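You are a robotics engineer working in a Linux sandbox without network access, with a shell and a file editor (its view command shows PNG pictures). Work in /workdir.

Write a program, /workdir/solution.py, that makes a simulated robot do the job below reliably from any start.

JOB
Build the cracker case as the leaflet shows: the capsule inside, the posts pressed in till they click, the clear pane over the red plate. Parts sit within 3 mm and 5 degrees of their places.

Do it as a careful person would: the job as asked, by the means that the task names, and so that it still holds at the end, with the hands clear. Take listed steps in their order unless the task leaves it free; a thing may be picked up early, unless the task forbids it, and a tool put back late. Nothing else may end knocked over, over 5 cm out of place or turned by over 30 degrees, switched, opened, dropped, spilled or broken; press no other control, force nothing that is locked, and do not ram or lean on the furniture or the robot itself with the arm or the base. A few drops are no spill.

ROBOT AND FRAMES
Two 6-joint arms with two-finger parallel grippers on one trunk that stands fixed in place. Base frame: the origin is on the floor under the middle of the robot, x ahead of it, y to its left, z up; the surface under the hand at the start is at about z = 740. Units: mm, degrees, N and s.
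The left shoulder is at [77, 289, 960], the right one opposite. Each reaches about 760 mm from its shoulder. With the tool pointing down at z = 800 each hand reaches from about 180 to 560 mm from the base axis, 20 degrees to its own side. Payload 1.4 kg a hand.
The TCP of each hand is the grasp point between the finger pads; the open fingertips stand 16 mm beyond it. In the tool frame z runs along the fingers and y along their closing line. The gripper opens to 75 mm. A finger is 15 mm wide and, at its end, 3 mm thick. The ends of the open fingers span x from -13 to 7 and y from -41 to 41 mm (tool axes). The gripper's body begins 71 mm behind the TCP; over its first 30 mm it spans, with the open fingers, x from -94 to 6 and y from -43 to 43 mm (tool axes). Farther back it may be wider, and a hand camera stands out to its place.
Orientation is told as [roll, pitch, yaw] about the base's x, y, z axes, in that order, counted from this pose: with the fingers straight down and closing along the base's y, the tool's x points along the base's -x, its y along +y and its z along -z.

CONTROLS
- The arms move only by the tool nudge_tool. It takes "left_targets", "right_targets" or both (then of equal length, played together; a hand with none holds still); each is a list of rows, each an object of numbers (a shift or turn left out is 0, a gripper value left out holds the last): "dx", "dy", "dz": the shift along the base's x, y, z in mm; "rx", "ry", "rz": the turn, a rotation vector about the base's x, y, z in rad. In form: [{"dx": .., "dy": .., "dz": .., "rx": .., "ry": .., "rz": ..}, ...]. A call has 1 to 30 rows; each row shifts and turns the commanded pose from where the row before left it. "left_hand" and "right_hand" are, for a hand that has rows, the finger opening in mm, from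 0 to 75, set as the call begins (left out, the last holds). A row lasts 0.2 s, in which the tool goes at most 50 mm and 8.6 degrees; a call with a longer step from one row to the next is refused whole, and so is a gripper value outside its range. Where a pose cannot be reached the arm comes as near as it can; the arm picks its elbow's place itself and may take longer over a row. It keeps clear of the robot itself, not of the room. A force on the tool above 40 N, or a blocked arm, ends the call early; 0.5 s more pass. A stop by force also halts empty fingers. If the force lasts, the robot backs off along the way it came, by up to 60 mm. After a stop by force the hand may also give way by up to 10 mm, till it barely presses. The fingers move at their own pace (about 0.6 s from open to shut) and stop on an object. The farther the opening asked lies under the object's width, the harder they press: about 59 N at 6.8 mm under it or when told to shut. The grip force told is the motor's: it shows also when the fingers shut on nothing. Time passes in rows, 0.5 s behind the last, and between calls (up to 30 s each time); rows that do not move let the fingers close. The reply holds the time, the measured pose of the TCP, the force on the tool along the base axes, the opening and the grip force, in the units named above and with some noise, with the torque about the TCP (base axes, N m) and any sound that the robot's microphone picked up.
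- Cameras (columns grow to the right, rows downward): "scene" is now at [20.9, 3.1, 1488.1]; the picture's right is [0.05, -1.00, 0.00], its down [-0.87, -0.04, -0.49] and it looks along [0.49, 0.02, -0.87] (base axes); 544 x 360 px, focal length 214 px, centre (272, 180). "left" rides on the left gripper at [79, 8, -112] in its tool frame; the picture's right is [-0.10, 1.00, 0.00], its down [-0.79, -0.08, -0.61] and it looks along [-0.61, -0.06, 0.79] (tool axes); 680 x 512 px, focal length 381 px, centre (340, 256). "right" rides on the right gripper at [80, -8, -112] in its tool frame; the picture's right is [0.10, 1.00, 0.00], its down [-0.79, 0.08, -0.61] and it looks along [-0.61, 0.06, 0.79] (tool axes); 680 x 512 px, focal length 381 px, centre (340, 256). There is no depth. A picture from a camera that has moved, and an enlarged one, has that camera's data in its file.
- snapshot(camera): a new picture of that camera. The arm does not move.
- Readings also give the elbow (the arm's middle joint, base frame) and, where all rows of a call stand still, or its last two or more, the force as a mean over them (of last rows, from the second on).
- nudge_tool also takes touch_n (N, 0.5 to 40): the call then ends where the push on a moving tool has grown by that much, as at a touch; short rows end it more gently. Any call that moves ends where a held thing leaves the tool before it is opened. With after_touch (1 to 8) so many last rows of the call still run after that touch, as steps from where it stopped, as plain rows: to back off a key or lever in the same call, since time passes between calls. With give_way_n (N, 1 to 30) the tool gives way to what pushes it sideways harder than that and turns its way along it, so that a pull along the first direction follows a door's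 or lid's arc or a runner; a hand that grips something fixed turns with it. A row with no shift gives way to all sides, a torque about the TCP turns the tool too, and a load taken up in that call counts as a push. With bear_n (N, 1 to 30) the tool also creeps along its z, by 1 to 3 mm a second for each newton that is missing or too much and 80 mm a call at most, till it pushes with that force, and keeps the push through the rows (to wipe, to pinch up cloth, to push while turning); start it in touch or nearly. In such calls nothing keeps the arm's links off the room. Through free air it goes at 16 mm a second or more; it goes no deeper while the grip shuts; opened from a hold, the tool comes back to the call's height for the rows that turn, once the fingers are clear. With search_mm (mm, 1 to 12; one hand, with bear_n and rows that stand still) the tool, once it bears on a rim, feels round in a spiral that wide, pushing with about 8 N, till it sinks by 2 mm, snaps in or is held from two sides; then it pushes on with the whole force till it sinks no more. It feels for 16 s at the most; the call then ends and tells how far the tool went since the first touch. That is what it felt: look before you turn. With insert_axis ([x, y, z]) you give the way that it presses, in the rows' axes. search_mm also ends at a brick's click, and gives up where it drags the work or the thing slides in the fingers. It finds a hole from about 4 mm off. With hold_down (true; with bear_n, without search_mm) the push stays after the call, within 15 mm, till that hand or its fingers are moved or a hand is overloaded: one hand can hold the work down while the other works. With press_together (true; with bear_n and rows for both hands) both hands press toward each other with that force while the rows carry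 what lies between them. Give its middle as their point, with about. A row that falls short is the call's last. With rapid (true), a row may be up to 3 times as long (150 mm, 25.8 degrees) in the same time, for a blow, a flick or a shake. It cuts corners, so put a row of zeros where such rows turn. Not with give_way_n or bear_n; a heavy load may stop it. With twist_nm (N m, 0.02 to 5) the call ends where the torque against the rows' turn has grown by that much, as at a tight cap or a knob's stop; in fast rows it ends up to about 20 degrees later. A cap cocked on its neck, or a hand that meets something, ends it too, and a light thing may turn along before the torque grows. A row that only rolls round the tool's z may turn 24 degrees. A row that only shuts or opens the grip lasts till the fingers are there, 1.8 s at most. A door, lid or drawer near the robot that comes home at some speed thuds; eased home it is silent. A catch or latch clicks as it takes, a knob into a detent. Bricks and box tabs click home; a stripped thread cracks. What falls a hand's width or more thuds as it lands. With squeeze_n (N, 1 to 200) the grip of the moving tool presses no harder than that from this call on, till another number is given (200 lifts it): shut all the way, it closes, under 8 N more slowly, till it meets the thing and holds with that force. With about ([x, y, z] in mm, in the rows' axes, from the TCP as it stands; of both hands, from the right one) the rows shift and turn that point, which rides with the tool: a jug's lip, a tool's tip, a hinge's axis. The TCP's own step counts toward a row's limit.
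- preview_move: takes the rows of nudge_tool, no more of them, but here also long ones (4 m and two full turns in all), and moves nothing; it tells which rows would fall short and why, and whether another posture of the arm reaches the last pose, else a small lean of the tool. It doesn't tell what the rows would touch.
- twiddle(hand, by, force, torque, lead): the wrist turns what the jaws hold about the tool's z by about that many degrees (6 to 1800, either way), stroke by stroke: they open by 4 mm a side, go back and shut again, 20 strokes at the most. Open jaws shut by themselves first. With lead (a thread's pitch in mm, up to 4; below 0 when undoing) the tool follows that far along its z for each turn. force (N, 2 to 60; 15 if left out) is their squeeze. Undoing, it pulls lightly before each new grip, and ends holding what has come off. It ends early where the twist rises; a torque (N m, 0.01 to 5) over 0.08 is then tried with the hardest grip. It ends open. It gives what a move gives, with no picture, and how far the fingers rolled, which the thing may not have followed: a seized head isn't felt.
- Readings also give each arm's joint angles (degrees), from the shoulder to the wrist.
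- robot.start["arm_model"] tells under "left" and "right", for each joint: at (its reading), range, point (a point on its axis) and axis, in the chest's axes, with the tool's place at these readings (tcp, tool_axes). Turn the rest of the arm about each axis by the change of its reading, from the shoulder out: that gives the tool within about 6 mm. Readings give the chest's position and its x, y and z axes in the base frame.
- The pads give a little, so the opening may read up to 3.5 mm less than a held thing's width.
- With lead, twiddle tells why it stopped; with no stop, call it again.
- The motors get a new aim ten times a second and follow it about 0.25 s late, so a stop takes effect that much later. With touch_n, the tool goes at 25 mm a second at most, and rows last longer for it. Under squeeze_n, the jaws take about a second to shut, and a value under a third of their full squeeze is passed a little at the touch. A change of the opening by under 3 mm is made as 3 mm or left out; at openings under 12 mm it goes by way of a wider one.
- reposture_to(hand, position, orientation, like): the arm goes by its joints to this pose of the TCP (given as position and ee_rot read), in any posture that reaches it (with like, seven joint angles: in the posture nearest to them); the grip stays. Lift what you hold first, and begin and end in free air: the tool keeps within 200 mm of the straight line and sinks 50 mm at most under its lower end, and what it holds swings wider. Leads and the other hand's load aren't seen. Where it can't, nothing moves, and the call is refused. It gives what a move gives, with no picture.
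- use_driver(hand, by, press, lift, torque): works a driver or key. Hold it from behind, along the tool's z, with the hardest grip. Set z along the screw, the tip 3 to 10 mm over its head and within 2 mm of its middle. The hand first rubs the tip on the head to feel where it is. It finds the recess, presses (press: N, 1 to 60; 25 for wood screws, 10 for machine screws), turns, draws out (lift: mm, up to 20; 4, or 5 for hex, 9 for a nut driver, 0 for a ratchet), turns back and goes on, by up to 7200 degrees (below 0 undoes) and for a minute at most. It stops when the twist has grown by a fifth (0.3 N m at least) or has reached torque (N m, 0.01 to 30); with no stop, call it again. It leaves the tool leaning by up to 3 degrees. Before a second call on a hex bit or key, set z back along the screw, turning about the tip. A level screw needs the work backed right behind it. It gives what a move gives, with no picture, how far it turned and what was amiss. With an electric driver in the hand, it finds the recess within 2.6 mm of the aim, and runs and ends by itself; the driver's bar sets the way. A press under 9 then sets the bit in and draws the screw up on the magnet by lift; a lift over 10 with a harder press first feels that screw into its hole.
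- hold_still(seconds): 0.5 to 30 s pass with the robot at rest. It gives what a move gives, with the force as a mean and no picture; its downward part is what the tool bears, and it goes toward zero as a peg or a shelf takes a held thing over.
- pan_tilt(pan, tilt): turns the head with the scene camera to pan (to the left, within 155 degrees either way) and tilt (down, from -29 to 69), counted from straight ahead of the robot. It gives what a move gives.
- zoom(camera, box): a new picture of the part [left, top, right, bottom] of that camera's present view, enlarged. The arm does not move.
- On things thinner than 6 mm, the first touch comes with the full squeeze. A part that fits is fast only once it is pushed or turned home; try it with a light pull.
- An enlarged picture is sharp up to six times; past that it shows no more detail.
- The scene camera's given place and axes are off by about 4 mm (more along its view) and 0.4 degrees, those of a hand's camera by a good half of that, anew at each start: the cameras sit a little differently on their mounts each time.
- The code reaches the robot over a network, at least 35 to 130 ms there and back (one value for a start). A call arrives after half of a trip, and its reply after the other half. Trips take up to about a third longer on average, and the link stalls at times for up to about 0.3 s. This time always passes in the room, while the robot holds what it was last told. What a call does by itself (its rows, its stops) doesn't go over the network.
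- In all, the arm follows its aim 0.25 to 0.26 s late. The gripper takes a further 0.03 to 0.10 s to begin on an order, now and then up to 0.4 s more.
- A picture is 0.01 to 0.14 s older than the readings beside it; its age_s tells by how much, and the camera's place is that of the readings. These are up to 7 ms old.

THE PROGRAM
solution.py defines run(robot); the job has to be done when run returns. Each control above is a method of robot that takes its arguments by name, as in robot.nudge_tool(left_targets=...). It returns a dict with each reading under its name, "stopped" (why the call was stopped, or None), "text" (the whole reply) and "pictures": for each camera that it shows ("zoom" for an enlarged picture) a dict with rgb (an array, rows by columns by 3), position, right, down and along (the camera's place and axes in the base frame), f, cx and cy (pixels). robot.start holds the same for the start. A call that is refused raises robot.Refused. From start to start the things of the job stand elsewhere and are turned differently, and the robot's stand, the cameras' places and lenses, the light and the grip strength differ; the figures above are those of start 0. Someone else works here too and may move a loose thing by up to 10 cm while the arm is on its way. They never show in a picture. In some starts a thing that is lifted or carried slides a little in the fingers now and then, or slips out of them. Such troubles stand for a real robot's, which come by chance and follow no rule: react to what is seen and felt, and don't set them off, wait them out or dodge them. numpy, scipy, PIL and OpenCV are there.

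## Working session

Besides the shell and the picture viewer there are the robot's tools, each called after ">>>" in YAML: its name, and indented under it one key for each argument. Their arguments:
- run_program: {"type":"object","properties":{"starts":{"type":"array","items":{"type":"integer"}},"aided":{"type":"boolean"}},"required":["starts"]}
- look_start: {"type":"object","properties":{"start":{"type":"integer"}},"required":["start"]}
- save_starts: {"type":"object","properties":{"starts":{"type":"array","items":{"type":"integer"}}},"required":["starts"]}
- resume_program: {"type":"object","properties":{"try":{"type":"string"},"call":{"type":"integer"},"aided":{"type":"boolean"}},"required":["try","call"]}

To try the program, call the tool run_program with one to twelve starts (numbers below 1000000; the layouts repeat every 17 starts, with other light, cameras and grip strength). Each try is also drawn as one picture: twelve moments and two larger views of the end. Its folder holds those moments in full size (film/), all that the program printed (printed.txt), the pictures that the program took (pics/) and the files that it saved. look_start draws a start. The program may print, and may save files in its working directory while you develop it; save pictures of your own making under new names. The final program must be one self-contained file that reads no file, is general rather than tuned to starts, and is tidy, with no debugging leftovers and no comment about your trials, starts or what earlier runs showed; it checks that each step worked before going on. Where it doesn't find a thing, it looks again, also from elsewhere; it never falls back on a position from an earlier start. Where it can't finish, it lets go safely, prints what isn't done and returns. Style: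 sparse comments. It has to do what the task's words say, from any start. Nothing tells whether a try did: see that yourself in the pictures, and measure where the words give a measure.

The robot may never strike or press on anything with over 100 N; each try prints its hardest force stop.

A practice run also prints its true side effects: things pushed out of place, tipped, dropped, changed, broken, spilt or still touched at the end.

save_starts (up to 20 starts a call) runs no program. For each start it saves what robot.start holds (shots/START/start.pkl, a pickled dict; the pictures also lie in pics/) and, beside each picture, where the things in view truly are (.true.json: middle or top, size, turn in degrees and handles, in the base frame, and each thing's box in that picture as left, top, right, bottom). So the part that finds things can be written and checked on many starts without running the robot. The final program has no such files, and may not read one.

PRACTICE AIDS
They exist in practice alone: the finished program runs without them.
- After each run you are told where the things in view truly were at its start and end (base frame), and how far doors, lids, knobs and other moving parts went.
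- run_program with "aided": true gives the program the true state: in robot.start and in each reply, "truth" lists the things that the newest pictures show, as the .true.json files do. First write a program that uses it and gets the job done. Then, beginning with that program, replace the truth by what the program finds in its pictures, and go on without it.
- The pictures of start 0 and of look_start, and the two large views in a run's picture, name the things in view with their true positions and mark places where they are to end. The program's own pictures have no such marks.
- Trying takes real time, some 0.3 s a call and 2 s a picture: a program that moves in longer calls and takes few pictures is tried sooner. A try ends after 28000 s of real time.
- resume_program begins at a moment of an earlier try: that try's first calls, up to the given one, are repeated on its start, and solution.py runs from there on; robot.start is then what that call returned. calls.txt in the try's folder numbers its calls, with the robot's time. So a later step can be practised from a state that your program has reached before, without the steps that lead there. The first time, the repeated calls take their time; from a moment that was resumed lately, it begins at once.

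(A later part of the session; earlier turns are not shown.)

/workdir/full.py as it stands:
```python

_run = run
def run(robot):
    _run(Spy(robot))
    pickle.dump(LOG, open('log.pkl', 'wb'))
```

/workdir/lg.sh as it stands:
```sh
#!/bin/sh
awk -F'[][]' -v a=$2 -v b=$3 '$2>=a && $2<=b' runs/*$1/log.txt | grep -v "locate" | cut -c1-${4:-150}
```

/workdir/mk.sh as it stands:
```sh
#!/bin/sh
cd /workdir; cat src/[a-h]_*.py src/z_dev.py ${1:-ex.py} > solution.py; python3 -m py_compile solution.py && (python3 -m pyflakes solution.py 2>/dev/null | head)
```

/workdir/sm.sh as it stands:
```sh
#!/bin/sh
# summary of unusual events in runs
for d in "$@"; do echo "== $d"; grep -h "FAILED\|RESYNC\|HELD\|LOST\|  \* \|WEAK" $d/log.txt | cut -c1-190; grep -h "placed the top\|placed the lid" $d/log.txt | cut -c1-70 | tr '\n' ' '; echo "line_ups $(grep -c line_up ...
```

```bash
cd /workdir && ./sm.sh runs/032_*; ./lg.sh 032_start119 62 140 170 | grep -v "0.0s $"; grep -n "take\|FAILED" runs/032_start119/log.txt | cut -c1-120
```

```text
== runs/032_start119
[119] RESYNC left [-3.1 -0.8  3.7 -1.7 -4.7 -3.3] [ 0.  -0.1 -0.2  0.   0.2  0. ]
[308]   * nudge_tool stopped in row 6 (left hand): the held thing left the tool; the commanded pose is now the measured one []
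[309] FAILED set_cover the left arm was stopped: stopped in row 6 (left hand): the held thing left the tool; the commanded pose is now the measured one
[310] LOST the top frame [369.  223.3 861.7]
[345] placed the top frame [-0.5 -0.6 -0.5  0.3 -0.1  0. ] [369] placed the lid [-0.8 -0.3  0.6  0.1 -0.2  0.1] line_ups 18 entered 6 ends 20 press 4
[64] choose [0.5 0.6 1.2 0.6 0.5 0.5 1.  0.5 0.4 0.5 1.  0.5 0.2 0.3 0.9 0.3] (1, 3, 2, 0) 3
[64] take a post right tilt 12 [  0.   0. 118.] place [70. 70.  0.  0.  0.  0.]
[66] fit 64 0.3s  post:0.10/0.11 <ight hand 4.0mm 0.3d>
[66] fit 65 0.3s  post:0.10/0.11 <ight hand 4.0mm 0.3d>
[67] fit 66 0.3s  post:0.96/0.96 <a post 4.4mm 18.0d> <ight hand 3.7mm 0.4d>
[69] fit 67 0.3s  post:0.89/0.86
[70] at grasp [-1.2  1.1  0.7 -0.3  0.1 -0.2]
[71] width 19.4
[73] overlook 3.011337351897191 315.0 30.0 0.0 420.0 58.107056979646515 -0.0
[76] fit 68 0.5s  plin:0.82/0.75 post:0.95/0.93 <left hand 2.9mm 0.3d> <ight hand 1.6mm 0.4d>
[79] fit 69 0.5s  plin:0.81/0.76 post:0.96/0.94
[79] line_up [ 0.7 -0.1 -1.2] [ 0.1 -0.2 -0. ] inhand [  1.   -0.1 117.1] jaws [ 1.   0.4 -0.1]
[80] entered 1.9727682900401078 [ 0.1 -0.2  6.4]
[80] press 17
[85] fit 70 0.2s 
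[85] == checkpoint set_post sim 146 real 52
[85] choose [0.6 1.2 0.6 0.5 1.  0.5 0.3 0.9 0.3] (2, 1, 0) 2
[85] take a post right tilt 12 [  0.   0. 118.] place [-70.  70.   0.   0.   0.  90.]
[88] fit 71 0.3s  post:0.97/0.97 <ight hand 1.3mm 0.2d>
[89] at grasp [-0.3 -0.6 -0.5 -0.3 -0.   0.1]
[90] width 19.4
[92] overlook 1.0442594149616404 270.0 42.0 0.0 340.0 60.77649045596752 -0.0
[95] fit 72 0.5s  plin:0.74/0.72 post:0.89/0.89 <a post 1.5mm 0.6d> <left hand 3.7mm 0.5d> <ight hand 2.0mm 0.3d>
[95] fit 73 0.5s  plin:0.74/0.72 post:0.89/0.89 <a post 1.5mm 0.6d> <left hand 3.7mm 0.5d> <ight hand 2.0mm 0.3d>
[98] fit 74 0.5s  plin:0.77/0.75 post:0.90/0.89 <ight hand 1.1mm 0.1d>
[98] line_up [ 0.3 -2.6 -1.9] [-0.3  0.2 -0.2] inhand [  0.1   0.1 117.7] jaws [0.9 0.2 0. ]
[101] fit 75 0.5s  plin:0.79/0.78 post:0.89/0.88
[101] line_up [1.  1.4 1.3] [ 0.2 -0.2  0. ] inhand [ -0.1   0.1 117.9] jaws [0.9 0.2 0.1]
[104] fit 76 0.5s  plin:0.81/0.79 post:0.89/0.88
[104] line_up [ 0.6 -0.2  0.1] [ 0.  -0.2  0.1] inhand [  0.    0.1 117.8] jaws [0.9 0.2 0.1]
[105] entered 1.3613813144232836 [1.2 0.4 7.7]
[105] press 17
[110] fit 77 0.2s 
[110] == checkpoint set_post sim 190 real 119
[110] choose [1.2 0.6 1.  0.4] (1, 0) 0
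[110] take a post right tilt 20 [  0.   0. 118.] place [ 70. -70.   0.  -0.  -0. -90.]
[113] fit 78 0.3s  post:0.97/0.97 <ight hand 2.3mm 0.6d>
[114] at grasp [-1.  -2.4 -1.2 -0.3 -0.1 -0.1]
[115] width 19.4
[118] overlook 3.3322832582955066 300.0 42.0 -50.0 340.0 44.80442191621265 -0.0
[119] RESYNC left [-3.1 -0.8  3.7 -1.7 -4.7 -3.3] [ 0.  -0.1 -0.2  0.   0.2  0. ]
[122] fit 79 0.5s  plin:0.81/0.81 post:0.86/0.86 <a post 1.8mm 0.8d> <left hand 5.7mm 0.2d> <ight hand 2.0mm 0.4d>
[125] fit 80 0.5s  plin:0.83/0.81 post:0.88/0.87
[125] line_up [-0.8 -0.6  0.3] [ 0.   0.3 -0. ] inhand [ -0.1  -0.1 119. ] jaws [0.9 0.2 0.2]
[126] entered 0.9865801792386719 [0.7 0.9 8.1]
[126] press 17
[131] fit 81 0.1s  <ight hand 1.5mm 0.2d>
[131] == checkpoint set_post sim 232 real 180
[131] choose [0.9] (0,) 0
[131] take a post right tilt 28 [  0.   0. 118.] place [-70. -70.   0.   0.   0. 180.]
[134] fit 82 0.2s  post:0.97/0.97 <ight hand 2.7mm 0.9d>
[136] fit 83 0.2s  post:0.97/0.96
[137] at grasp [ 0.1 -0.5 -0.1 -0.1  0.1 -0.3]
[138] width 19.4
[140] overlook 2.016655306413478 345.0 42.0 0.0 420.0 62.25156021118164 -0.0
2:[64] take a post right tilt 12 [  0.   0. 118.] place [70. 70.  0.  0.  0.  0.]
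18:[85] take a post right tilt 12 [  0.   0. 118.] place [-70.  70.   0.   0.   0.  90.]
36:[110] take a post right tilt 20 [  0.   0. 118.] place [ 70. -70.   0.  -0.  -0. -90.]
50:[131] take a post right tilt 28 [  0.   0. 118.] place [-70. -70.   0.   0.   0. 180.]
81:[172] take a blue pane right tilt 24 [  0.   0. 115.] place [70. -0.  0.  0.  0. 90.]
102:[203] take a blue pane right tilt 24 [  0.   0. 115.] place [  0.  70.   0.   0.   0. 180.]
125:[235] take a blue pane right tilt 32 [  0.   0. 115.] place [-70.   0.   0.  -0.  -0. -90.]
149:[269] take the clear pane right tilt 40 [  0.   0. 115.] place [  0. -70.   0.   0.   0.   0.]
170:[301] take the top frame left tilt 10 [-68.   0.  23.] place [  0.    0.  118.5   0.    0.    0. ]
175:[309] FAILED set_cover the left arm was stopped: stopped in row 6 (left hand): the held thing left the tool; the com
201:[319] take the top frame left tilt 20 [68. -0. 23.] place [  0.    0.  118.5   0.    0.    0. ]
223:[345] take the lid left tilt 32 [ 0.  0. 32.] place [  0.    0.  131.5   0.    0.    0. ]
```

```bash
cd /workdir && ./mk.sh full.py
```

```text
(no output)
```

>>> run_program:
  starts: [193,156,144,149,136,128,129,130,131,133,134,135]

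```text
start 193: the program ran to its end; ended at 571 s after 346 calls; force stops 0; side effects: none; picture: runs/033_start193/film.png
truly, at the start (base frame, mm): case plinth middle [435.0, 135.0, 755.0], turned 177.0 degrees; blue pane middle [580.0, -180.0, 814.0], turned -101.0 degrees; blue pane middle [448.0, -153.0, 814.0], turned -101.0 degrees; blue pane middle [536.0, -171.0, 814.0], turned -101.0 degrees; clear pane middle [492.0, -162.0, 814.0], turned -101.0 degrees; drying capsule middle [553.0, -36.0, 756.0], turned -91.0 degrees; top frame middle [382.0, 351.0, 750.0], turned -96.0 degrees; case lid middle [559.0, 411.0, 758.0], turned 174.0 degrees; slotted post middle [325.0, -7.0, 820.0], turned -82.0 degrees; slotted post middle [332.0, -58.0, 820.0], turned -82.0 degrees; slotted post middle [339.0, -110.0, 820.0], turned -82.0 degrees; slotted post middle [346.0, -161.0, 820.0], turned -82.0 degrees; white cracker box left lid wing middle [335.0, -417.0, 741.0], turned to 0.0 degrees (shut 90.0, open 0.0); white cracker box left back ear middle [325.0, -521.0, 741.0], turned to 0.0 degrees (shut 90.0, open 0.0); white cracker box lid middle [445.0, -420.0, 741.0], turned to 0.0 degrees (shut 90.0, open 0.0); white cracker box back wall middle [445.0, -521.0, 741.0], turned to -0.0 degrees (shut 90.0, open 0.0)
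truly, at the end (base frame, mm): case plinth middle [432.0, 103.0, 755.0], turned -163.0 degrees; blue pane middle [366.0, 82.0, 828.0], turned -73.0 degrees; top frame middle [433.0, 102.0, 892.0], turned -73.0 degrees; case lid middle [434.0, 102.0, 914.0], turned 107.0 degrees; slotted post middle [345.0, 148.0, 822.0], turned 17.0 degrees; slotted post middle [386.0, 14.0, 822.0], turned -163.0 degrees; white cracker box left back ear middle [325.0, -521.0, 741.0], turned to 0.0 degrees (shut 90.0, open 0.0); white cracker box left lid wing middle [335.0, -417.0, 741.0], turned to 0.0 degrees (shut 90.0, open 0.0); white cracker box left side middle [325.0, -627.0, 741.0], turned to 0.0 degrees (shut 90.0, open 0.0); white cracker box back wall middle [445.0, -521.0, 741.0], turned to -0.0 degrees (shut 90.0, open 0.0); white cracker box lid middle [445.0, -420.0, 741.0], turned to 0.0 degrees (shut 90.0, open 0.0); white cracker box left front ear middle [325.0, -734.0, 741.0], turned to -0.0 degrees (shut 90.0, open 0.0); white cracker box middle [445.0, -627.0, 741.0], turned 0.0 degrees; white cracker box lid flap middle [445.0, -324.0, 741.0], turned to 0.0 degrees (shut 90.0, open 0.0)
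truly, parts that move: white cracker box left lid wing turns from 90 (shut) to 0 (open) degrees: 0 at the start, 0 to 0 on the way, 0 at the end; white cracker box left back ear turns from 90 (shut) to 0 (open) degrees: 0 at the start, 0 to 0 on the way, 0 at the end; white cracker box lid turns from 90 (shut) to 0 (open) degrees: 0 at the start, 0 to 0 on the way, 0 at the end; white cracker box back wall turns from 90 (shut) to 0 (open) degrees: -0 at the start, -0 to -0 on the way, -0 at the end; white cracker box left side turns from 90 (shut) to 0 (open) degrees: 0 at the start, 0 to 0 on the way, 0 at the end; white cracker box lid flap turns from 90 (shut) to 0 (open) degrees: 0 at the start, 0 to 0 on the way, 0 at the end; white cracker box right lid wing turns from 90 (shut) to 0 (open) degrees: 0 at the start, 0 to 0 on the way, 0 at the end; white cracker box left front ear turns from 90 (shut) to 0 (open) degrees: -0 at the start, -0 to -0 on the way, -0 at the end
The cracker case is built.

start 156: the program ran to its end; ended at 623 s after 373 calls; force stops 0; side effects: none; picture: runs/033_start156/film.png
truly, at the start (base frame, mm): case plinth middle [534.0, -98.0, 755.0], turned 1.0 degrees; blue pane middle [620.0, -331.0, 814.0], turned -113.0 degrees; blue pane middle [495.0, -279.0, 814.0], turned -113.0 degrees; blue pane middle [578.0, -313.0, 814.0], turned -113.0 degrees; clear pane middle [537.0, -296.0, 814.0], turned -113.0 degrees; drying capsule middle [346.0, -70.0, 756.0], turned 81.0 degrees; top frame middle [367.0, 135.0, 750.0], turned 174.0 degrees; case lid middle [653.0, 238.0, 758.0], turned 48.0 degrees; slotted post middle [321.0, -158.0, 820.0], turned -76.0 degrees; slotted post middle [334.0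, -209.0, 820.0], turned -76.0 degrees; slotted post middle [346.0, -259.0, 820.0], turned -76.0 degrees; slotted post middle [359.0, -310.0, 820.0], turned -76.0 degrees; post holder middle [340.0, -234.0, 751.0], turned -76.0 degrees; pane holder middle [558.0, -305.0, 757.0], turned -113.0 degrees; white cracker box lid flap middle [445.0, -474.0, 741.0], turned to 0.0 degrees (shut 90.0, open 0.0); white cracker box left lid wing middle [335.0, -567.0, 741.0], turned to 0.0 degrees (shut 90.0, open 0.0)
truly, at the end (base frame, mm): case plinth middle [456.0, -68.0, 755.0], turned -11.0 degrees; blue pane middle [387.0, -53.0, 828.0], turned -101.0 degrees; drying capsule middle [455.0, -68.0, 780.0], turned 70.0 degrees; top frame middle [456.0, -68.0, 892.0], turned 168.0 degrees; case lid middle [456.0, -68.0, 914.0], turned -12.0 degrees; slotted post middle [401.0, 15.0, 822.0], turned -101.0 degrees; slotted post middle [373.0, -123.0, 822.0], turned -11.0 degrees; white cracker box left lid wing middle [335.0, -567.0, 741.0], turned to 0.0 degrees (shut 90.0, open 0.0); white cracker box lid flap middle [445.0, -474.0, 741.0], turned to 0.0 degrees (shut 90.0, open 0.0); white cracker box left back ear middle [325.0, -671.0, 741.0], turned to 0.0 degrees (shut 90.0, open 0.0); post holder middle [340.0, -234.0, 751.0], turned -76.0 degrees; white cracker box lid middle [445.0, -570.0, 741.0], turned to 0.0 degrees (shut 90.0, open 0.0); white cracker box back wall middle [445.0, -671.0, 741.0], turned to -0.0 degrees (shut 90.0, open 0.0); white cracker box left side middle [324.0, -777.0, 741.0], turned to 0.0 degrees (shut 90.0, open 0.0); pane holder middle [518.0, -285.0, 757.0], turned -132.0 degrees
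truly, parts that move: white cracker box lid flap turns from 90 (shut) to 0 (open) degrees: 0 at the start, 0 to 0 on the way, 0 at the end; white cracker box left lid wing turns from 90 (shut) to 0 (open) degrees: 0 at the start, 0 to 0 on the way, 0 at the end; white cracker box lid turns from 90 (shut) to 0 (open) degrees: 0 at the start, 0 to 0 on the way, 0 at the end; white cracker box left back ear turns from 90 (shut) to 0 (open) degrees: 0 at the start, 0 to 0 on the way, 0 at the end; white cracker box right lid wing turns from 90 (shut) to 0 (open) degrees: 0 at the start, 0 to 0 on the way, 0 at the end; white cracker box back wall turns from 90 (shut) to 0 (open) degrees: -0 at the start, -0 to -0 on the way, -0 at the end; white cracker box left side turns from 90 (shut) to 0 (open) degrees: 0 at the start, 0 to 0 on the way, 0 at the end
The cracker case is built.

start 144: the program ran to its end; ended at 612 s after 355 calls; force stops 0; side effects: none; picture: runs/033_start144/film.png
truly, at the start (base frame, mm): case plinth middle [457.0, -28.0, 755.0], turned 176.0 degrees; blue pane middle [624.0, -268.0, 814.0], turned -85.0 degrees; blue pane middle [489.0, -279.0, 814.0], turned -85.0 degrees; blue pane middle [579.0, -271.0, 814.0], turned -85.0 degrees; clear pane middle [534.0, -275.0, 814.0], turned -85.0 degrees; drying capsule middle [633.0, -53.0, 756.0], turned 40.0 degrees; top frame middle [387.0, 202.0, 750.0], turned -89.0 degrees; case lid middle [578.0, 255.0, 758.0], turned 90.0 degrees; slotted post middle [391.0, -252.0, 820.0], turned -106.0 degrees; slotted post middle [377.0, -302.0, 820.0], turned -106.0 degrees; slotted post middle [363.0, -352.0, 820.0], turned -106.0 degrees; slotted post middle [349.0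, -402.0, 820.0], turned -106.0 degrees; white cracker box left lid wing middle [335.0, -567.0, 741.0], turned to 0.0 degrees (shut 90.0, open 0.0); white cracker box left back ear middle [325.0, -671.0, 741.0], turned to 0.0 degrees (shut 90.0, open 0.0); post holder middle [370.0, -327.0, 751.0], turned -106.0 degrees; white cracker box lid flap middle [445.0, -474.0, 741.0], turned to 0.0 degrees (shut 90.0, open 0.0)
truly, at the end (base frame, mm): case plinth middle [342.0, -74.0, 755.0], turned 175.0 degrees; blue pane middle [272.0, -70.0, 828.0], turned -95.0 degrees; top frame middle [343.0, -75.0, 892.0], turned 175.0 degrees; case lid middle [344.0, -75.0, 914.0], turned -5.0 degrees; slotted post middle [267.0, -139.0, 822.0], turned 176.0 degrees; slotted post middle [278.0, 1.0, 822.0], turned 85.0 degrees; white cracker box left lid wing middle [335.0, -567.0, 741.0], turned to 0.0 degrees (shut 90.0, open 0.0); post holder middle [369.0, -327.0, 751.0], turned -106.0 degrees; white cracker box left back ear middle [325.0, -671.0, 741.0], turned to 0.0 degrees (shut 90.0, open 0.0); white cracker box lid flap middle [445.0, -474.0, 741.0], turned to 0.0 degrees (shut 90.0, open 0.0); white cracker box lid middle [445.0, -570.0, 741.0], turned to 0.0 degrees (shut 90.0, open 0.0); white cracker box back wall middle [445.0, -671.0, 741.0], turned to -0.0 degrees (shut 90.0, open 0.0); white cracker box left side middle [324.0, -777.0, 741.0], turned to 0.0 degrees (shut 90.0, open 0.0)
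truly, parts that move: white cracker box left lid wing turns from 90 (shut) to 0 (open) degrees: 0 at the start, 0 to 0 on the way, 0 at the end; white cracker box left back ear turns from 90 (shut) to 0 (open) degrees: 0 at the start, 0 to 0 on the way, 0 at the end; white cracker box lid flap turns from 90 (shut) to 0 (open) degrees: 0 at the start, 0 to 0 on the way, 0 at the end; white cracker box lid turns from 90 (shut) to 0 (open) degrees: 0 at the start, 0 to 0 on the way, 0 at the end; white cracker box right lid wing turns from 90 (shut) to 0 (open) degrees: 0 at the start, 0 to 0 on the way, 0 at the end; white cracker box back wall turns from 90 (shut) to 0 (open) degrees: -0 at the start, -0 to -0 on the way, -0 at the end; white cracker box left side turns from 90 (shut) to 0 (open) degrees: 0 at the start, 0 to 0 on the way, 0 at the end
Mishap: the top frame is not seen where it was
The cracker case is built.

start 149: the program ran to its end; ended at 590 s after 364 calls; force stops 0; side effects: none; picture: runs/033_start149/film.png
truly, at the start (base frame, mm): case plinth middle [449.0, 88.0, 755.0], turned -85.0 degrees; blue pane middle [625.0, -153.0, 814.0], turned -99.0 degrees; blue pane middle [492.0, -130.0, 814.0], turned -99.0 degrees; blue pane middle [581.0, -145.0, 814.0], turned -99.0 degrees; clear pane middle [536.0, -138.0, 814.0], turned -99.0 degrees; drying capsule middle [592.0, 151.0, 756.0], turned 26.0 degrees; top frame middle [376.0, 294.0, 750.0], turned -87.0 degrees; case lid middle [571.0, 278.0, 758.0], turned 2.0 degrees; slotted post middle [384.0, -58.0, 820.0], turned -81.0 degrees; slotted post middle [392.0, -110.0, 820.0], turned -81.0 degrees; slotted post middle [401.0, -161.0, 820.0], turned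 -81.0 degrees; slotted post middle [409.0, -212.0, 820.0], turned -81.0 degrees; white cracker box left lid wing middle [335.0, -417.0, 741.0], turned to 0.0 degrees (shut 90.0, open 0.0); white cracker box left back ear middle [325.0, -521.0, 741.0], turned to 0.0 degrees (shut 90.0, open 0.0); white cracker box lid middle [445.0, -420.0, 741.0], turned to 0.0 degrees (shut 90.0, open 0.0); white cracker box back wall middle [445.0, -521.0, 741.0], turned to -0.0 degrees (shut 90.0, open 0.0)
truly, at the end (base frame, mm): case plinth middle [343.0, 65.0, 755.0], turned -83.0 degrees; clear pane middle [274.0, 57.0, 828.0], turned -82.0 degrees; drying capsule middle [343.0, 65.0, 780.0], turned -56.0 degrees; top frame middle [344.0, 65.0, 892.0], turned -82.0 degrees; case lid middle [345.0, 65.0, 914.0], turned 7.0 degrees; slotted post middle [283.0, -13.0, 822.0], turned -82.0 degrees; slotted post middle [265.0, 126.0, 822.0], turned 8.0 degrees; white cracker box left back ear middle [325.0, -521.0, 741.0], turned to 0.0 degrees (shut 90.0, open 0.0); white cracker box left lid wing middle [335.0, -417.0, 741.0], turned to 0.0 degrees (shut 90.0, open 0.0); white cracker box left side middle [325.0, -627.0, 741.0], turned to 0.0 degrees (shut 90.0, open 0.0); white cracker box lid middle [445.0, -420.0, 741.0], turned to 0.0 degrees (shut 90.0, open 0.0); white cracker box back wall middle [445.0, -521.0, 741.0], turned to -0.0 degrees (shut 90.0, open 0.0); white cracker box lid flap middle [445.0, -324.0, 741.0], turned to 0.0 degrees (shut 90.0, open 0.0); white cracker box middle [445.0, -627.0, 741.0], turned 0.0 degrees; white cracker box left front ear middle [325.0, -734.0, 741.0], turned to -0.0 degrees (shut 90.0, open 0.0)
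truly, parts that move: white cracker box left lid wing turns from 90 (shut) to 0 (open) degrees: 0 at the start, 0 to 0 on the way, 0 at the end; white cracker box left back ear turns from 90 (shut) to 0 (open) degrees: 0 at the start, 0 to 0 on the way, 0 at the end; white cracker box lid turns from 90 (shut) to 0 (open) degrees: 0 at the start, 0 to 0 on the way, 0 at the end; white cracker box back wall turns from 90 (shut) to 0 (open) degrees: -0 at the start, -0 to -0 on the way, -0 at the end; white cracker box left side turns from 90 (shut) to 0 (open) degrees: 0 at the start, 0 to 0 on the way, 0 at the end; white cracker box lid flap turns from 90 (shut) to 0 (open) degrees: 0 at the start, 0 to 0 on the way, 0 at the end; white cracker box right lid wing turns from 90 (shut) to 0 (open) degrees: 0 at the start, 0 to 0 on the way, 0 at the end; white cracker box left front ear turns from 90 (shut) to 0 (open) degrees: -0 at the start, -0 to -0 on the way, -0 at the end
The cracker case is built.

start 136: the program ran to its end; ended at 585 s after 335 calls; force stops 0; side effects: none; picture: runs/033_start136/film.png
truly, at the start (base frame, mm): case plinth middle [524.0, -29.0, 755.0], turned 154.0 degrees; blue pane middle [576.0, -266.0, 814.0], turned -85.0 degrees; blue pane middle [441.0, -277.0, 814.0], turned -85.0 degrees; blue pane middle [531.0, -270.0, 814.0], turned -85.0 degrees; clear pane middle [486.0, -273.0, 814.0], turned -85.0 degrees; drying capsule middle [311.0, -65.0, 756.0], turned 99.0 degrees; top frame middle [399.0, 218.0, 750.0], turned 164.0 degrees; case lid middle [654.0, 306.0, 758.0], turned -67.0 degrees; slotted post middle [353.0, -143.0, 820.0], turned -98.0 degrees; slotted post middle [346.0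, -195.0, 820.0], turned -98.0 degrees; slotted post middle [339.0, -246.0, 820.0], turned -98.0 degrees; slotted post middle [331.0, -298.0, 820.0], turned -98.0 degrees; post holder middle [342.0, -221.0, 751.0], turned -98.0 degrees; pane holder middle [508.0, -272.0, 757.0], turned -85.0 degrees; white cracker box lid flap middle [445.0, -424.0, 741.0], turned to 0.0 degrees (shut 90.0, open 0.0); white cracker box left lid wing middle [335.0, -517.0, 741.0], turned to 0.0 degrees (shut 90.0, open 0.0)
truly, at the end (base frame, mm): case plinth middle [349.0, -10.0, 755.0], turned 174.0 degrees; blue pane middle [279.0, -4.0, 828.0], turned -96.0 degrees; drying capsule middle [349.0, -11.0, 780.0], turned 112.0 degrees; top frame middle [350.0, -11.0, 892.0], turned 174.0 degrees; case lid middle [350.0, -11.0, 914.0], turned -96.0 degrees; slotted post middle [273.0, -74.0, 822.0], turned -95.0 degrees; slotted post middle [286.0, 66.0, 822.0], turned -95.0 degrees; white cracker box left lid wing middle [335.0, -517.0, 741.0], turned to 0.0 degrees (shut 90.0, open 0.0); white cracker box left back ear middle [325.0, -621.0, 741.0], turned to 0.0 degrees (shut 90.0, open 0.0); white cracker box lid flap middle [445.0, -424.0, 741.0], turned to 0.0 degrees (shut 90.0, open 0.0); white cracker box lid middle [445.0, -520.0, 741.0], turned to 0.0 degrees (shut 90.0, open 0.0); post holder middle [341.0, -221.0, 751.0], turned -98.0 degrees; white cracker box back wall middle [445.0, -621.0, 741.0], turned to -0.0 degrees (shut 90.0, open 0.0); white cracker box left side middle [324.0, -727.0, 741.0], turned to 0.0 degrees (shut 90.0, open 0.0); pane holder middle [469.0, -277.0, 757.0], turned -94.0 degrees
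truly, parts that move: white cracker box lid flap turns from 90 (shut) to 0 (open) degrees: 0 at the start, 0 to 0 on the way, 0 at the end; white cracker box left lid wing turns from 90 (shut) to 0 (open) degrees: 0 at the start, 0 to 0 on the way, 0 at the end; white cracker box lid turns from 90 (shut) to 0 (open) degrees: 0 at the start, 0 to 0 on the way, 0 at the end; white cracker box left back ear turns from 90 (shut) to 0 (open) degrees: 0 at the start, 0 to 0 on the way, 0 at the end; white cracker box right lid wing turns from 90 (shut) to 0 (open) degrees: 0 at the start, 0 to 0 on the way, 0 at the end; white cracker box back wall turns from 90 (shut) to 0 (open) degrees: -0 at the start, -0 to -0 on the way, -0 at the end; white cracker box left side turns from 90 (shut) to 0 (open) degrees: 0 at the start, 0 to 0 on the way, 0 at the end
The cracker case is built.

start 128: the program ran to its end; ended at 613 s after 344 calls; force stops 0; side effects: none; picture: runs/033_start128/film.png
truly, at the start (base frame, mm): case plinth middle [512.0, -98.0, 755.0], turned -79.0 degrees; blue pane middle [556.0, -399.0, 814.0], turned -111.0 degrees; blue pane middle [430.0, -350.0, 814.0], turned -111.0 degrees; blue pane middle [514.0, -382.0, 814.0], turned -111.0 degrees; clear pane middle [472.0, -366.0, 814.0], turned -111.0 degrees; drying capsule middle [576.0, 52.0, 756.0], turned -23.0 degrees; top frame middle [374.0, 124.0, 750.0], turned -83.0 degrees; case lid middle [654.0, 166.0, 758.0], turned -96.0 degrees; slotted post middle [321.0, -218.0, 820.0], turned -89.0 degrees; slotted post middle [322.0, -270.0, 820.0], turned -89.0 degrees; slotted post middle [323.0, -322.0, 820.0], turned -89.0 degrees; slotted post middle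 [325.0, -374.0, 820.0], turned -89.0 degrees; white cracker box left lid wing middle [335.0, -617.0, 741.0], turned to 0.0 degrees (shut 90.0, open 0.0); post holder middle [323.0, -296.0, 751.0], turned -89.0 degrees; white cracker box lid flap middle [445.0, -524.0, 741.0], turned to 0.0 degrees (shut 90.0, open 0.0); white cracker box left back ear middle [325.0, -721.0, 741.0], turned to 0.0 degrees (shut 90.0, open 0.0)
truly, at the end (base frame, mm): case plinth middle [353.0, -81.0, 755.0], turned -94.0 degrees; clear pane middle [283.0, -77.0, 828.0], turned -94.0 degrees; drying capsule middle [353.0, -81.0, 780.0], turned -39.0 degrees; top frame middle [353.0, -82.0, 892.0], turned -94.0 degrees; case lid middle [354.0, -83.0, 914.0], turned -94.0 degrees; slotted post middle [288.0, -7.0, 822.0], turned -4.0 degrees; slotted post middle [278.0, -146.0, 822.0], turned -4.0 degrees; post holder middle [322.0, -296.0, 751.0], turned -89.0 degrees; white cracker box left lid wing middle [335.0, -617.0, 741.0], turned to 0.0 degrees (shut 90.0, open 0.0); white cracker box lid flap middle [445.0, -524.0, 741.0], turned to 0.0 degrees (shut 90.0, open 0.0); pane holder middle [465.0, -364.0, 757.0], turned -111.0 degrees; white cracker box left back ear middle [325.0, -721.0, 741.0], turned to 0.0 degrees (shut 90.0, open 0.0); white cracker box lid middle [445.0, -620.0, 741.0], turned to 0.0 degrees (shut 90.0, open 0.0)
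truly, parts that move: white cracker box left lid wing turns from 90 (shut) to 0 (open) degrees: 0 at the start, 0 to 0 on the way, 0 at the end; white cracker box lid flap turns from 90 (shut) to 0 (open) degrees: 0 at the start, 0 to 0 on the way, 0 at the end; white cracker box left back ear turns from 90 (shut) to 0 (open) degrees: 0 at the start, 0 to 0 on the way, 0 at the end; white cracker box lid turns from 90 (shut) to 0 (open) degrees: 0 at the start, 0 to 0 on the way, 0 at the end; white cracker box right lid wing turns from 90 (shut) to 0 (open) degrees: 0 at the start, 0 to 0 on the way, 0 at the end
The cracker case is built.

start 129: the program ran to its end; ended at 587 s after 345 calls; force stops 0; side effects: none; picture: runs/033_start129/film.png
truly, at the start (base frame, mm): case plinth middle [548.0, -128.0, 755.0], turned -6.0 degrees; blue pane middle [622.0, -342.0, 814.0], turned -64.0 degrees; blue pane middle [501.0, -402.0, 814.0], turned -64.0 degrees; blue pane middle [582.0, -362.0, 814.0], turned -64.0 degrees; clear pane middle [542.0, -382.0, 814.0], turned -64.0 degrees; drying capsule middle [378.0, -81.0, 756.0], turned -67.0 degrees; top frame middle [435.0, 172.0, 750.0], turned -168.0 degrees; case lid middle [630.0, 95.0, 758.0], turned 156.0 degrees; slotted post middle [373.0, -261.0, 820.0], turned -88.0 degrees; slotted post middle [375.0, -313.0, 820.0], turned -88.0 degrees; slotted post middle [377.0, -365.0, 820.0], turned -88.0 degrees; slotted post middle [379.0, -417.0, 820.0], turned -88.0 degrees; white cracker box left lid wing middle [385.0, -617.0, 741.0], turned to 0.0 degrees (shut 90.0, open 0.0); post holder middle [376.0, -339.0, 751.0], turned -88.0 degrees; white cracker box left back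 ear middle [375.0, -721.0, 741.0], turned to 0.0 degrees (shut 90.0, open 0.0); white cracker box lid flap middle [495.0, -524.0, 741.0], turned to 0.0 degrees (shut 90.0, open 0.0)
truly, at the end (base frame, mm): case plinth middle [400.0, -101.0, 755.0], turned -6.0 degrees; blue pane middle [330.0, -92.0, 828.0], turned 83.0 degrees; drying capsule middle [399.0, -100.0, 780.0], turned -93.0 degrees; top frame middle [400.0, -100.0, 892.0], turned 173.0 degrees; case lid middle [400.0, -99.0, 914.0], turned 83.0 degrees; slotted post middle [338.0, -23.0, 822.0], turned -96.0 degrees; slotted post middle [322.0, -162.0, 822.0], turned -6.0 degrees; post holder middle [375.0, -339.0, 751.0], turned -88.0 degrees; white cracker box left lid wing middle [385.0, -617.0, 741.0], turned to 0.0 degrees (shut 90.0, open 0.0); white cracker box lid flap middle [495.0, -524.0, 741.0], turned to 0.0 degrees (shut 90.0, open 0.0); white cracker box left back ear middle [375.0, -721.0, 741.0], turned to 0.0 degrees (shut 90.0, open 0.0); pane holder middle [528.0, -392.0, 757.0], turned -50.0 degrees; white cracker box lid middle [495.0, -620.0, 741.0], turned to 0.0 degrees (shut 90.0, open 0.0)
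truly, parts that move: white cracker box left lid wing turns from 90 (shut) to 0 (open) degrees: 0 at the start, 0 to 0 on the way, 0 at the end; white cracker box left back ear turns from 90 (shut) to 0 (open) degrees: 0 at the start, 0 to 0 on the way, 0 at the end; white cracker box lid flap turns from 90 (shut) to 0 (open) degrees: 0 at the start, 0 to 0 on the way, 0 at the end; white cracker box lid turns from 90 (shut) to 0 (open) degrees: 0 at the start, 0 to 0 on the way, 0 at the end; white cracker box right lid wing turns from 90 (shut) to 0 (open) degrees: 0 at the start, 0 to 0 on the way, 0 at the end
The cracker case is built.

start 130: the program ran to its end; ended at 569 s after 327 calls; force stops 0; side effects: none; picture: runs/033_start130/film.png
truly, at the start (base frame, mm): case plinth middle [351.0, 48.0, 755.0], turned -166.0 degrees; blue pane middle [543.0, -225.0, 814.0], turned -104.0 degrees; blue pane middle [411.0, -193.0, 814.0], turned -104.0 degrees; blue pane middle [499.0, -214.0, 814.0], turned -104.0 degrees; clear pane middle [455.0, -204.0, 814.0], turned -104.0 degrees; drying capsule middle [550.0, -36.0, 756.0], turned -137.0 degrees; top frame middle [388.0, 282.0, 750.0], turned -93.0 degrees; case lid middle [581.0, 298.0, 758.0], turned -74.0 degrees; slotted post middle [299.0, -116.0, 820.0], turned -89.0 degrees; slotted post middle [300.0, -168.0, 820.0], turned -89.0 degrees; slotted post middle [301.0, -220.0, 820.0], turned -89.0 degrees; slotted post middle [302.0, -272.0, 820.0], turned -89.0 degrees; white cracker box left lid wing middle [285.0, -517.0, 741.0], turned to 0.0 degrees (shut 90.0, open 0.0); white cracker box lid flap middle [395.0, -424.0, 741.0], turned to 0.0 degrees (shut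 90.0, open 0.0); white cracker box lid middle [395.0, -520.0, 741.0], turned to 0.0 degrees (shut 90.0, open 0.0); white cracker box left back ear middle [275.0, -621.0, 741.0], turned to 0.0 degrees (shut 90.0, open 0.0)
truly, at the end (base frame, mm): case plinth middle [293.0, 25.0, 755.0], turned -172.0 degrees; blue pane middle [224.0, 13.0, 828.0], turned -82.0 degrees; top frame middle [294.0, 24.0, 892.0], turned -82.0 degrees; case lid middle [294.0, 25.0, 914.0], turned -172.0 degrees; slotted post middle [233.0, -55.0, 822.0], turned -82.0 degrees; slotted post middle [215.0, 84.0, 822.0], turned 8.0 degrees; white cracker box left lid wing middle [285.0, -517.0, 741.0], turned to 0.0 degrees (shut 90.0, open 0.0); white cracker box left back ear middle [275.0, -621.0, 741.0], turned to 0.0 degrees (shut 90.0, open 0.0); white cracker box lid flap middle [395.0, -424.0, 741.0], turned to 0.0 degrees (shut 90.0, open 0.0); white cracker box lid middle [395.0, -520.0, 741.0], turned to 0.0 degrees (shut 90.0, open 0.0); white cracker box back wall middle [395.0, -621.0, 741.0], turned to -0.0 degrees (shut 90.0, open 0.0); white cracker box left side middle [274.0, -727.0, 741.0], turned to 0.0 degrees (shut 90.0, open 0.0); post holder middle [300.0, -193.0, 751.0], turned -89.0 degrees; white cracker box right lid wing middle [505.0, -517.0, 741.0], turned to 0.0 degrees (shut 90.0, open 0.0); white cracker box middle [395.0, -727.0, 741.0], turned 0.0 degrees
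truly, parts that move: white cracker box left lid wing turns from 90 (shut) to 0 (open) degrees: 0 at the start, 0 to 0 on the way, 0 at the end; white cracker box lid flap turns from 90 (shut) to 0 (open) degrees: 0 at the start, 0 to 0 on the way, 0 at the end; white cracker box lid turns from 90 (shut) to 0 (open) degrees: 0 at the start, 0 to 0 on the way, 0 at the end; white cracker box left back ear turns from 90 (shut) to 0 (open) degrees: 0 at the start, 0 to 0 on the way, 0 at the end; white cracker box right lid wing turns from 90 (shut) to 0 (open) degrees: 0 at the start, 0 to 0 on the way, 0 at the end; white cracker box back wall turns from 90 (shut) to 0 (open) degrees: -0 at the start, -0 to -0 on the way, -0 at the end; white cracker box left side turns from 90 (shut) to 0 (open) degrees: 0 at the start, 0 to 0 on the way, 0 at the end
The cracker case is built.

start 131: the program ran to its end; ended at 594 s after 355 calls; force stops 0; side effects: none; picture: runs/033_start131/film.png
truly, at the start (base frame, mm): case plinth middle [544.0, -53.0, 755.0], turned 83.0 degrees; blue pane middle [592.0, -329.0, 814.0], turned -90.0 degrees; blue pane middle [457.0, -328.0, 814.0], turned -90.0 degrees; blue pane middle [547.0, -329.0, 814.0], turned -90.0 degrees; clear pane middle [502.0, -329.0, 814.0], turned -90.0 degrees; drying capsule middle [365.0, -122.0, 756.0], turned 170.0 degrees; top frame middle [432.0, 231.0, 750.0], turned -179.0 degrees; case lid middle [722.0, 264.0, 758.0], turned -88.0 degrees; slotted post middle [353.0, -206.0, 820.0], turned -79.0 degrees; slotted post middle [363.0, -257.0, 820.0], turned -79.0 degrees; slotted post middle [373.0, -308.0, 820.0], turned -79.0 degrees; slotted post middle [382.0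, -359.0, 820.0], turned -79.0 degrees; white cracker box left lid wing middle [385.0, -567.0, 741.0], turned to 0.0 degrees (shut 90.0, open 0.0); white cracker box left back ear middle [375.0, -671.0, 741.0], turned to 0.0 degrees (shut 90.0, open 0.0); post holder middle [368.0, -282.0, 751.0], turned -79.0 degrees; white cracker box lid flap middle [495.0, -474.0, 741.0], turned to 0.0 degrees (shut 90.0, open 0.0)
truly, at the end (base frame, mm): case plinth middle [402.0, -66.0, 755.0], turned 83.0 degrees; blue pane middle [332.0, -57.0, 828.0], turned 83.0 degrees; top frame middle [402.0, -66.0, 892.0], turned 174.0 degrees; case lid middle [401.0, -66.0, 914.0], turned -95.0 degrees; slotted post middle [324.0, -127.0, 822.0], turned 174.0 degrees; slotted post middle [340.0, 12.0, 822.0], turned -96.0 degrees; white cracker box left lid wing middle [385.0, -567.0, 741.0], turned to 0.0 degrees (shut 90.0, open 0.0); post holder middle [367.0, -283.0, 751.0], turned -79.0 degrees; white cracker box left back ear middle [375.0, -671.0, 741.0], turned to 0.0 degrees (shut 90.0, open 0.0); white cracker box lid flap middle [495.0, -474.0, 741.0], turned to 0.0 degrees (shut 90.0, open 0.0); white cracker box lid middle [495.0, -570.0, 741.0], turned to 0.0 degrees (shut 90.0, open 0.0); pane holder middle [516.0, -330.0, 757.0], turned -72.0 degrees
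truly, parts that move: white cracker box left lid wing turns from 90 (shut) to 0 (open) degrees: 0 at the start, 0 to 0 on the way, 0 at the end; white cracker box left back ear turns from 90 (shut) to 0 (open) degrees: 0 at the start, 0 to 0 on the way, 0 at the end; white cracker box lid flap turns from 90 (shut) to 0 (open) degrees: 0 at the start, 0 to 0 on the way, 0 at the end; white cracker box lid turns from 90 (shut) to 0 (open) degrees: 0 at the start, 0 to 0 on the way, 0 at the end; white cracker box right lid wing turns from 90 (shut) to 0 (open) degrees: 0 at the start, 0 to 0 on the way, 0 at the end
The cracker case is built.

start 133: the program ran to its end; ended at 603 s after 351 calls; force stops 0; side effects: none; picture: runs/033_start133/film.png
truly, at the start (base frame, mm): case plinth middle [475.0, -39.0, 755.0], turned -89.0 degrees; blue pane middle [598.0, -260.0, 814.0], turned -81.0 degrees; blue pane middle [465.0, -280.0, 814.0], turned -81.0 degrees; blue pane middle [554.0, -267.0, 814.0], turned -81.0 degrees; clear pane middle [509.0, -273.0, 814.0], turned -81.0 degrees; drying capsule middle [320.0, -75.0, 756.0], turned 8.0 degrees; top frame middle [398.0, 204.0, 750.0], turned -82.0 degrees; case lid middle [617.0, 165.0, 758.0], turned -148.0 degrees; slotted post middle [363.0, -216.0, 820.0], turned -96.0 degrees; slotted post middle [358.0, -268.0, 820.0], turned -96.0 degrees; slotted post middle [352.0, -320.0, 820.0], turned -96.0 degrees; slotted post middle [347.0, -371.0, 820.0], turned -96.0 degrees; post holder middle [355.0, -294.0, 751.0], turned -96.0 degrees; pane holder middle [532.0, -270.0, 757.0], turned -81.0 degrees; white cracker box lid flap middle [445.0, -474.0, 741.0], turned to 0.0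 degrees (shut 90.0, open 0.0); white cracker box left lid wing middle [335.0, -567.0, 741.0], turned to 0.0 degrees (shut 90.0, open 0.0)
truly, at the end (base frame, mm): case plinth middle [343.0, -73.0, 755.0], turned -89.0 degrees; clear pane middle [273.0, -75.0, 828.0], turned 91.0 degrees; drying capsule middle [344.0, -73.0, 780.0], turned -75.0 degrees; top frame middle [344.0, -74.0, 892.0], turned -89.0 degrees; case lid middle [344.0, -73.0, 914.0], turned -179.0 degrees; slotted post middle [272.0, -4.0, 822.0], turned -89.0 degrees; slotted post middle [275.0, -144.0, 822.0], turned -178.0 degrees; white cracker box left lid wing middle [335.0, -567.0, 741.0], turned to 0.0 degrees (shut 90.0, open 0.0); post holder middle [354.0, -294.0, 751.0], turned -96.0 degrees; white cracker box lid flap middle [445.0, -474.0, 741.0], turned to 0.0 degrees (shut 90.0, open 0.0); white cracker box left back ear middle [325.0, -671.0, 741.0], turned to 0.0 degrees (shut 90.0, open 0.0); white cracker box lid middle [445.0, -570.0, 741.0], turned to 0.0 degrees (shut 90.0, open 0.0); white cracker box back wall middle [445.0, -671.0, 741.0], turned to -0.0 degrees (shut 90.0, open 0.0); pane holder middle [494.0, -271.0, 757.0], turned -62.0 degrees; white cracker box left side middle [324.0, -777.0, 741.0], turned to 0.0 degrees (shut 90.0, open 0.0)
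truly, parts that move: white cracker box lid flap turns from 90 (shut) to 0 (open) degrees: 0 at the start, 0 to 0 on the way, 0 at the end; white cracker box left lid wing turns from 90 (shut) to 0 (open) degrees: 0 at the start, 0 to 0 on the way, 0 at the end; white cracker box lid turns from 90 (shut) to 0 (open) degrees: 0 at the start, 0 to 0 on the way, 0 at the end; white cracker box left back ear turns from 90 (shut) to 0 (open) degrees: 0 at the start, 0 to 0 on the way, 0 at the end; white cracker box right lid wing turns from 90 (shut) to 0 (open) degrees: 0 at the start, 0 to 0 on the way, 0 at the end; white cracker box back wall turns from 90 (shut) to 0 (open) degrees: -0 at the start, -0 to -0 on the way, -0 at the end; white cracker box left side turns from 90 (shut) to 0 (open) degrees: 0 at the start, 0 to 0 on the way, 0 at the end
The cracker case is built.

start 134: the program ran to its end; ended at 557 s after 318 calls; force stops 0; side effects: none; picture: runs/033_start134/film.png
truly, at the start (base frame, mm): case plinth middle [479.0, -37.0, 755.0], turned 64.0 degrees; blue pane middle [525.0, -277.0, 814.0], turned -106.0 degrees; blue pane middle [395.0, -240.0, 814.0], turned -106.0 degrees; blue pane middle [482.0, -265.0, 814.0], turned -106.0 degrees; clear pane middle [438.0, -253.0, 814.0], turned -106.0 degrees; drying capsule middle [271.0, 34.0, 756.0], turned 46.0 degrees; top frame middle [353.0, 202.0, 750.0], turned -9.0 degrees; case lid middle [533.0, 175.0, 758.0], turned -172.0 degrees; slotted post middle [285.0, -197.0, 820.0], turned -98.0 degrees; slotted post middle [277.0, -249.0, 820.0], turned -98.0 degrees; slotted post middle [270.0, -300.0, 820.0], turned -98.0 degrees; slotted post middle [263.0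, -352.0, 820.0], turned -98.0 degrees; post holder middle [274.0, -275.0, 751.0], turned -98.0 degrees; pane holder middle [460.0, -259.0, 757.0], turned -106.0 degrees; white cracker box lid flap middle [395.0, -474.0, 741.0], turned to 0.0 degrees (shut 90.0, open 0.0); leaflet middle [744.0, 13.0, 873.0], turned -90.0 degrees
truly, at the end (base frame, mm): case plinth middle [305.0, -48.0, 755.0], turned 87.0 degrees; blue pane middle [234.0, -44.0, 828.0], turned -93.0 degrees; drying capsule middle [304.0, -48.0, 780.0], turned 76.0 degrees; top frame middle [305.0, -48.0, 892.0], turned -3.0 degrees; case lid middle [304.0, -48.0, 914.0], turned 178.0 degrees; slotted post middle [231.0, -115.0, 822.0], turned -92.0 degrees; slotted post middle [238.0, 25.0, 822.0], turned -93.0 degrees; white cracker box left lid wing middle [285.0, -567.0, 741.0], turned to 0.0 degrees (shut 90.0, open 0.0); white cracker box lid flap middle [395.0, -474.0, 741.0], turned to 0.0 degrees (shut 90.0, open 0.0); post holder middle [273.0, -275.0, 751.0], turned -98.0 degrees; white cracker box lid middle [395.0, -570.0, 741.0], turned to 0.0 degrees (shut 90.0, open 0.0); white cracker box left back ear middle [275.0, -671.0, 741.0], turned to 0.0 degrees (shut 90.0, open 0.0); white cracker box back wall middle [395.0, -671.0, 741.0], turned to -0.0 degrees (shut 90.0, open 0.0); white cracker box right lid wing middle [505.0, -567.0, 741.0], turned to 0.0 degrees (shut 90.0, open 0.0); pane holder middle [460.0, -259.0, 757.0], turned -105.0 degrees; white cracker box left side middle [274.0, -777.0, 741.0], turned to 0.0 degrees (shut 90.0, open 0.0)
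truly, parts that move: white cracker box lid flap turns from 90 (shut) to 0 (open) degrees: 0 at the start, 0 to 0 on the way, 0 at the end; white cracker box left lid wing turns from 90 (shut) to 0 (open) degrees: 0 at the start, 0 to 0 on the way, 0 at the end; white cracker box lid turns from 90 (shut) to 0 (open) degrees: 0 at the start, 0 to 0 on the way, 0 at the end; white cracker box left back ear turns from 90 (shut) to 0 (open) degrees: 0 at the start, 0 to 0 on the way, 0 at the end; white cracker box right lid wing turns from 90 (shut) to 0 (open) degrees: 0 at the start, 0 to 0 on the way, 0 at the end; white cracker box back wall turns from 90 (shut) to 0 (open) degrees: -0 at the start, -0 to -0 on the way, -0 at the end; white cracker box left side turns from 90 (shut) to 0 (open) degrees: 0 at the start, 0 to 0 on the way, 0 at the end
The cracker case is built.

start 135: the program ran to its end; ended at 605 s after 349 calls; force stops 0; side effects: none; picture: runs/033_start135/film.png
truly, at the start (base frame, mm): case plinth middle [452.0, 83.0, 755.0], turned 103.0 degrees; blue pane middle [535.0, -123.0, 814.0], turned -85.0 degrees; blue pane middle [400.0, -134.0, 814.0], turned -85.0 degrees; blue pane middle [490.0, -127.0, 814.0], turned -85.0 degrees; clear pane middle [445.0, -130.0, 814.0], turned -85.0 degrees; drying capsule middle [280.0, 135.0, 756.0], turned -161.0 degrees; top frame middle [321.0, 319.0, 750.0], turned -97.0 degrees; case lid middle [504.0, 379.0, 758.0], turned -175.0 degrees; slotted post middle [295.0, -86.0, 820.0], turned -104.0 degrees; slotted post middle [282.0, -136.0, 820.0], turned -104.0 degrees; slotted post middle [270.0, -187.0, 820.0], turned -104.0 degrees; slotted post middle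 [257.0, -237.0, 820.0], turned -104.0 degrees; white cracker box left lid wing middle [285.0, -417.0, 741.0], turned to 0.0 degrees (shut 90.0, open 0.0); white cracker box left back ear middle [275.0, -521.0, 741.0], turned to 0.0 degrees (shut 90.0, open 0.0); white cracker box lid middle [395.0, -420.0, 741.0], turned to 0.0 degrees (shut 90.0, open 0.0); white cracker box back wall middle [395.0, -521.0, 741.0], turned to -0.0 degrees (shut 90.0, open 0.0)
truly, at the end (base frame, mm): case plinth middle [296.0, 58.0, 755.0], turned 88.0 degrees; blue pane middle [226.0, 62.0, 828.0], turned -92.0 degrees; top frame middle [296.0, 59.0, 892.0], turned -92.0 degrees; case lid middle [296.0, 59.0, 914.0], turned 88.0 degrees; slotted post middle [223.0, -9.0, 822.0], turned -92.0 degrees; slotted post middle [228.0, 131.0, 822.0], turned -92.0 degrees; white cracker box left back ear middle [275.0, -521.0, 741.0], turned to 0.0 degrees (shut 90.0, open 0.0); white cracker box left lid wing middle [285.0, -417.0, 741.0], turned to 0.0 degrees (shut 90.0, open 0.0); white cracker box left side middle [275.0, -627.0, 741.0], turned to 0.0 degrees (shut 90.0, open 0.0); white cracker box lid middle [395.0, -420.0, 741.0], turned to 0.0 degrees (shut 90.0, open 0.0); white cracker box back wall middle [395.0, -521.0, 741.0], turned to -0.0 degrees (shut 90.0, open 0.0); white cracker box lid flap middle [395.0, -324.0, 741.0], turned to 0.0 degrees (shut 90.0, open 0.0); white cracker box middle [395.0, -627.0, 741.0], turned 0.0 degrees; white cracker box left front ear middle [275.0, -734.0, 741.0], turned to -0.0 degrees (shut 90.0, open 0.0); post holder middle [276.0, -162.0, 751.0], turned -104.0 degrees; white cracker box right lid wing middle [506.0, -417.0,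 741.0], turned to 0.0 degrees (shut 90.0, open 0.0)
truly, parts that move: white cracker box left lid wing turns from 90 (shut) to 0 (open) degrees: 0 at the start, 0 to 0 on the way, 0 at the end; white cracker box left back ear turns from 90 (shut) to 0 (open) degrees: 0 at the start, 0 to 0 on the way, 0 at the end; white cracker box lid turns from 90 (shut) to 0 (open) degrees: 0 at the start, 0 to 0 on the way, 0 at the end; white cracker box back wall turns from 90 (shut) to 0 (open) degrees: -0 at the start, -0 to -0 on the way, -0 at the end; white cracker box left side turns from 90 (shut) to 0 (open) degrees: 0 at the start, 0 to 0 on the way, 0 at the end; white cracker box lid flap turns from 90 (shut) to 0 (open) degrees: 0 at the start, 0 to 0 on the way, 0 at the end; white cracker box left front ear turns from 90 (shut) to 0 (open) degrees: -0 at the start, -0 to -0 on the way, -0 at the end; white cracker box right lid wing turns from 90 (shut) to 0 (open) degrees: 0 at the start, 0 to 0 on the way, 0 at the end
Mishap: the capsule is not seen where it was
The cracker case is built.
```

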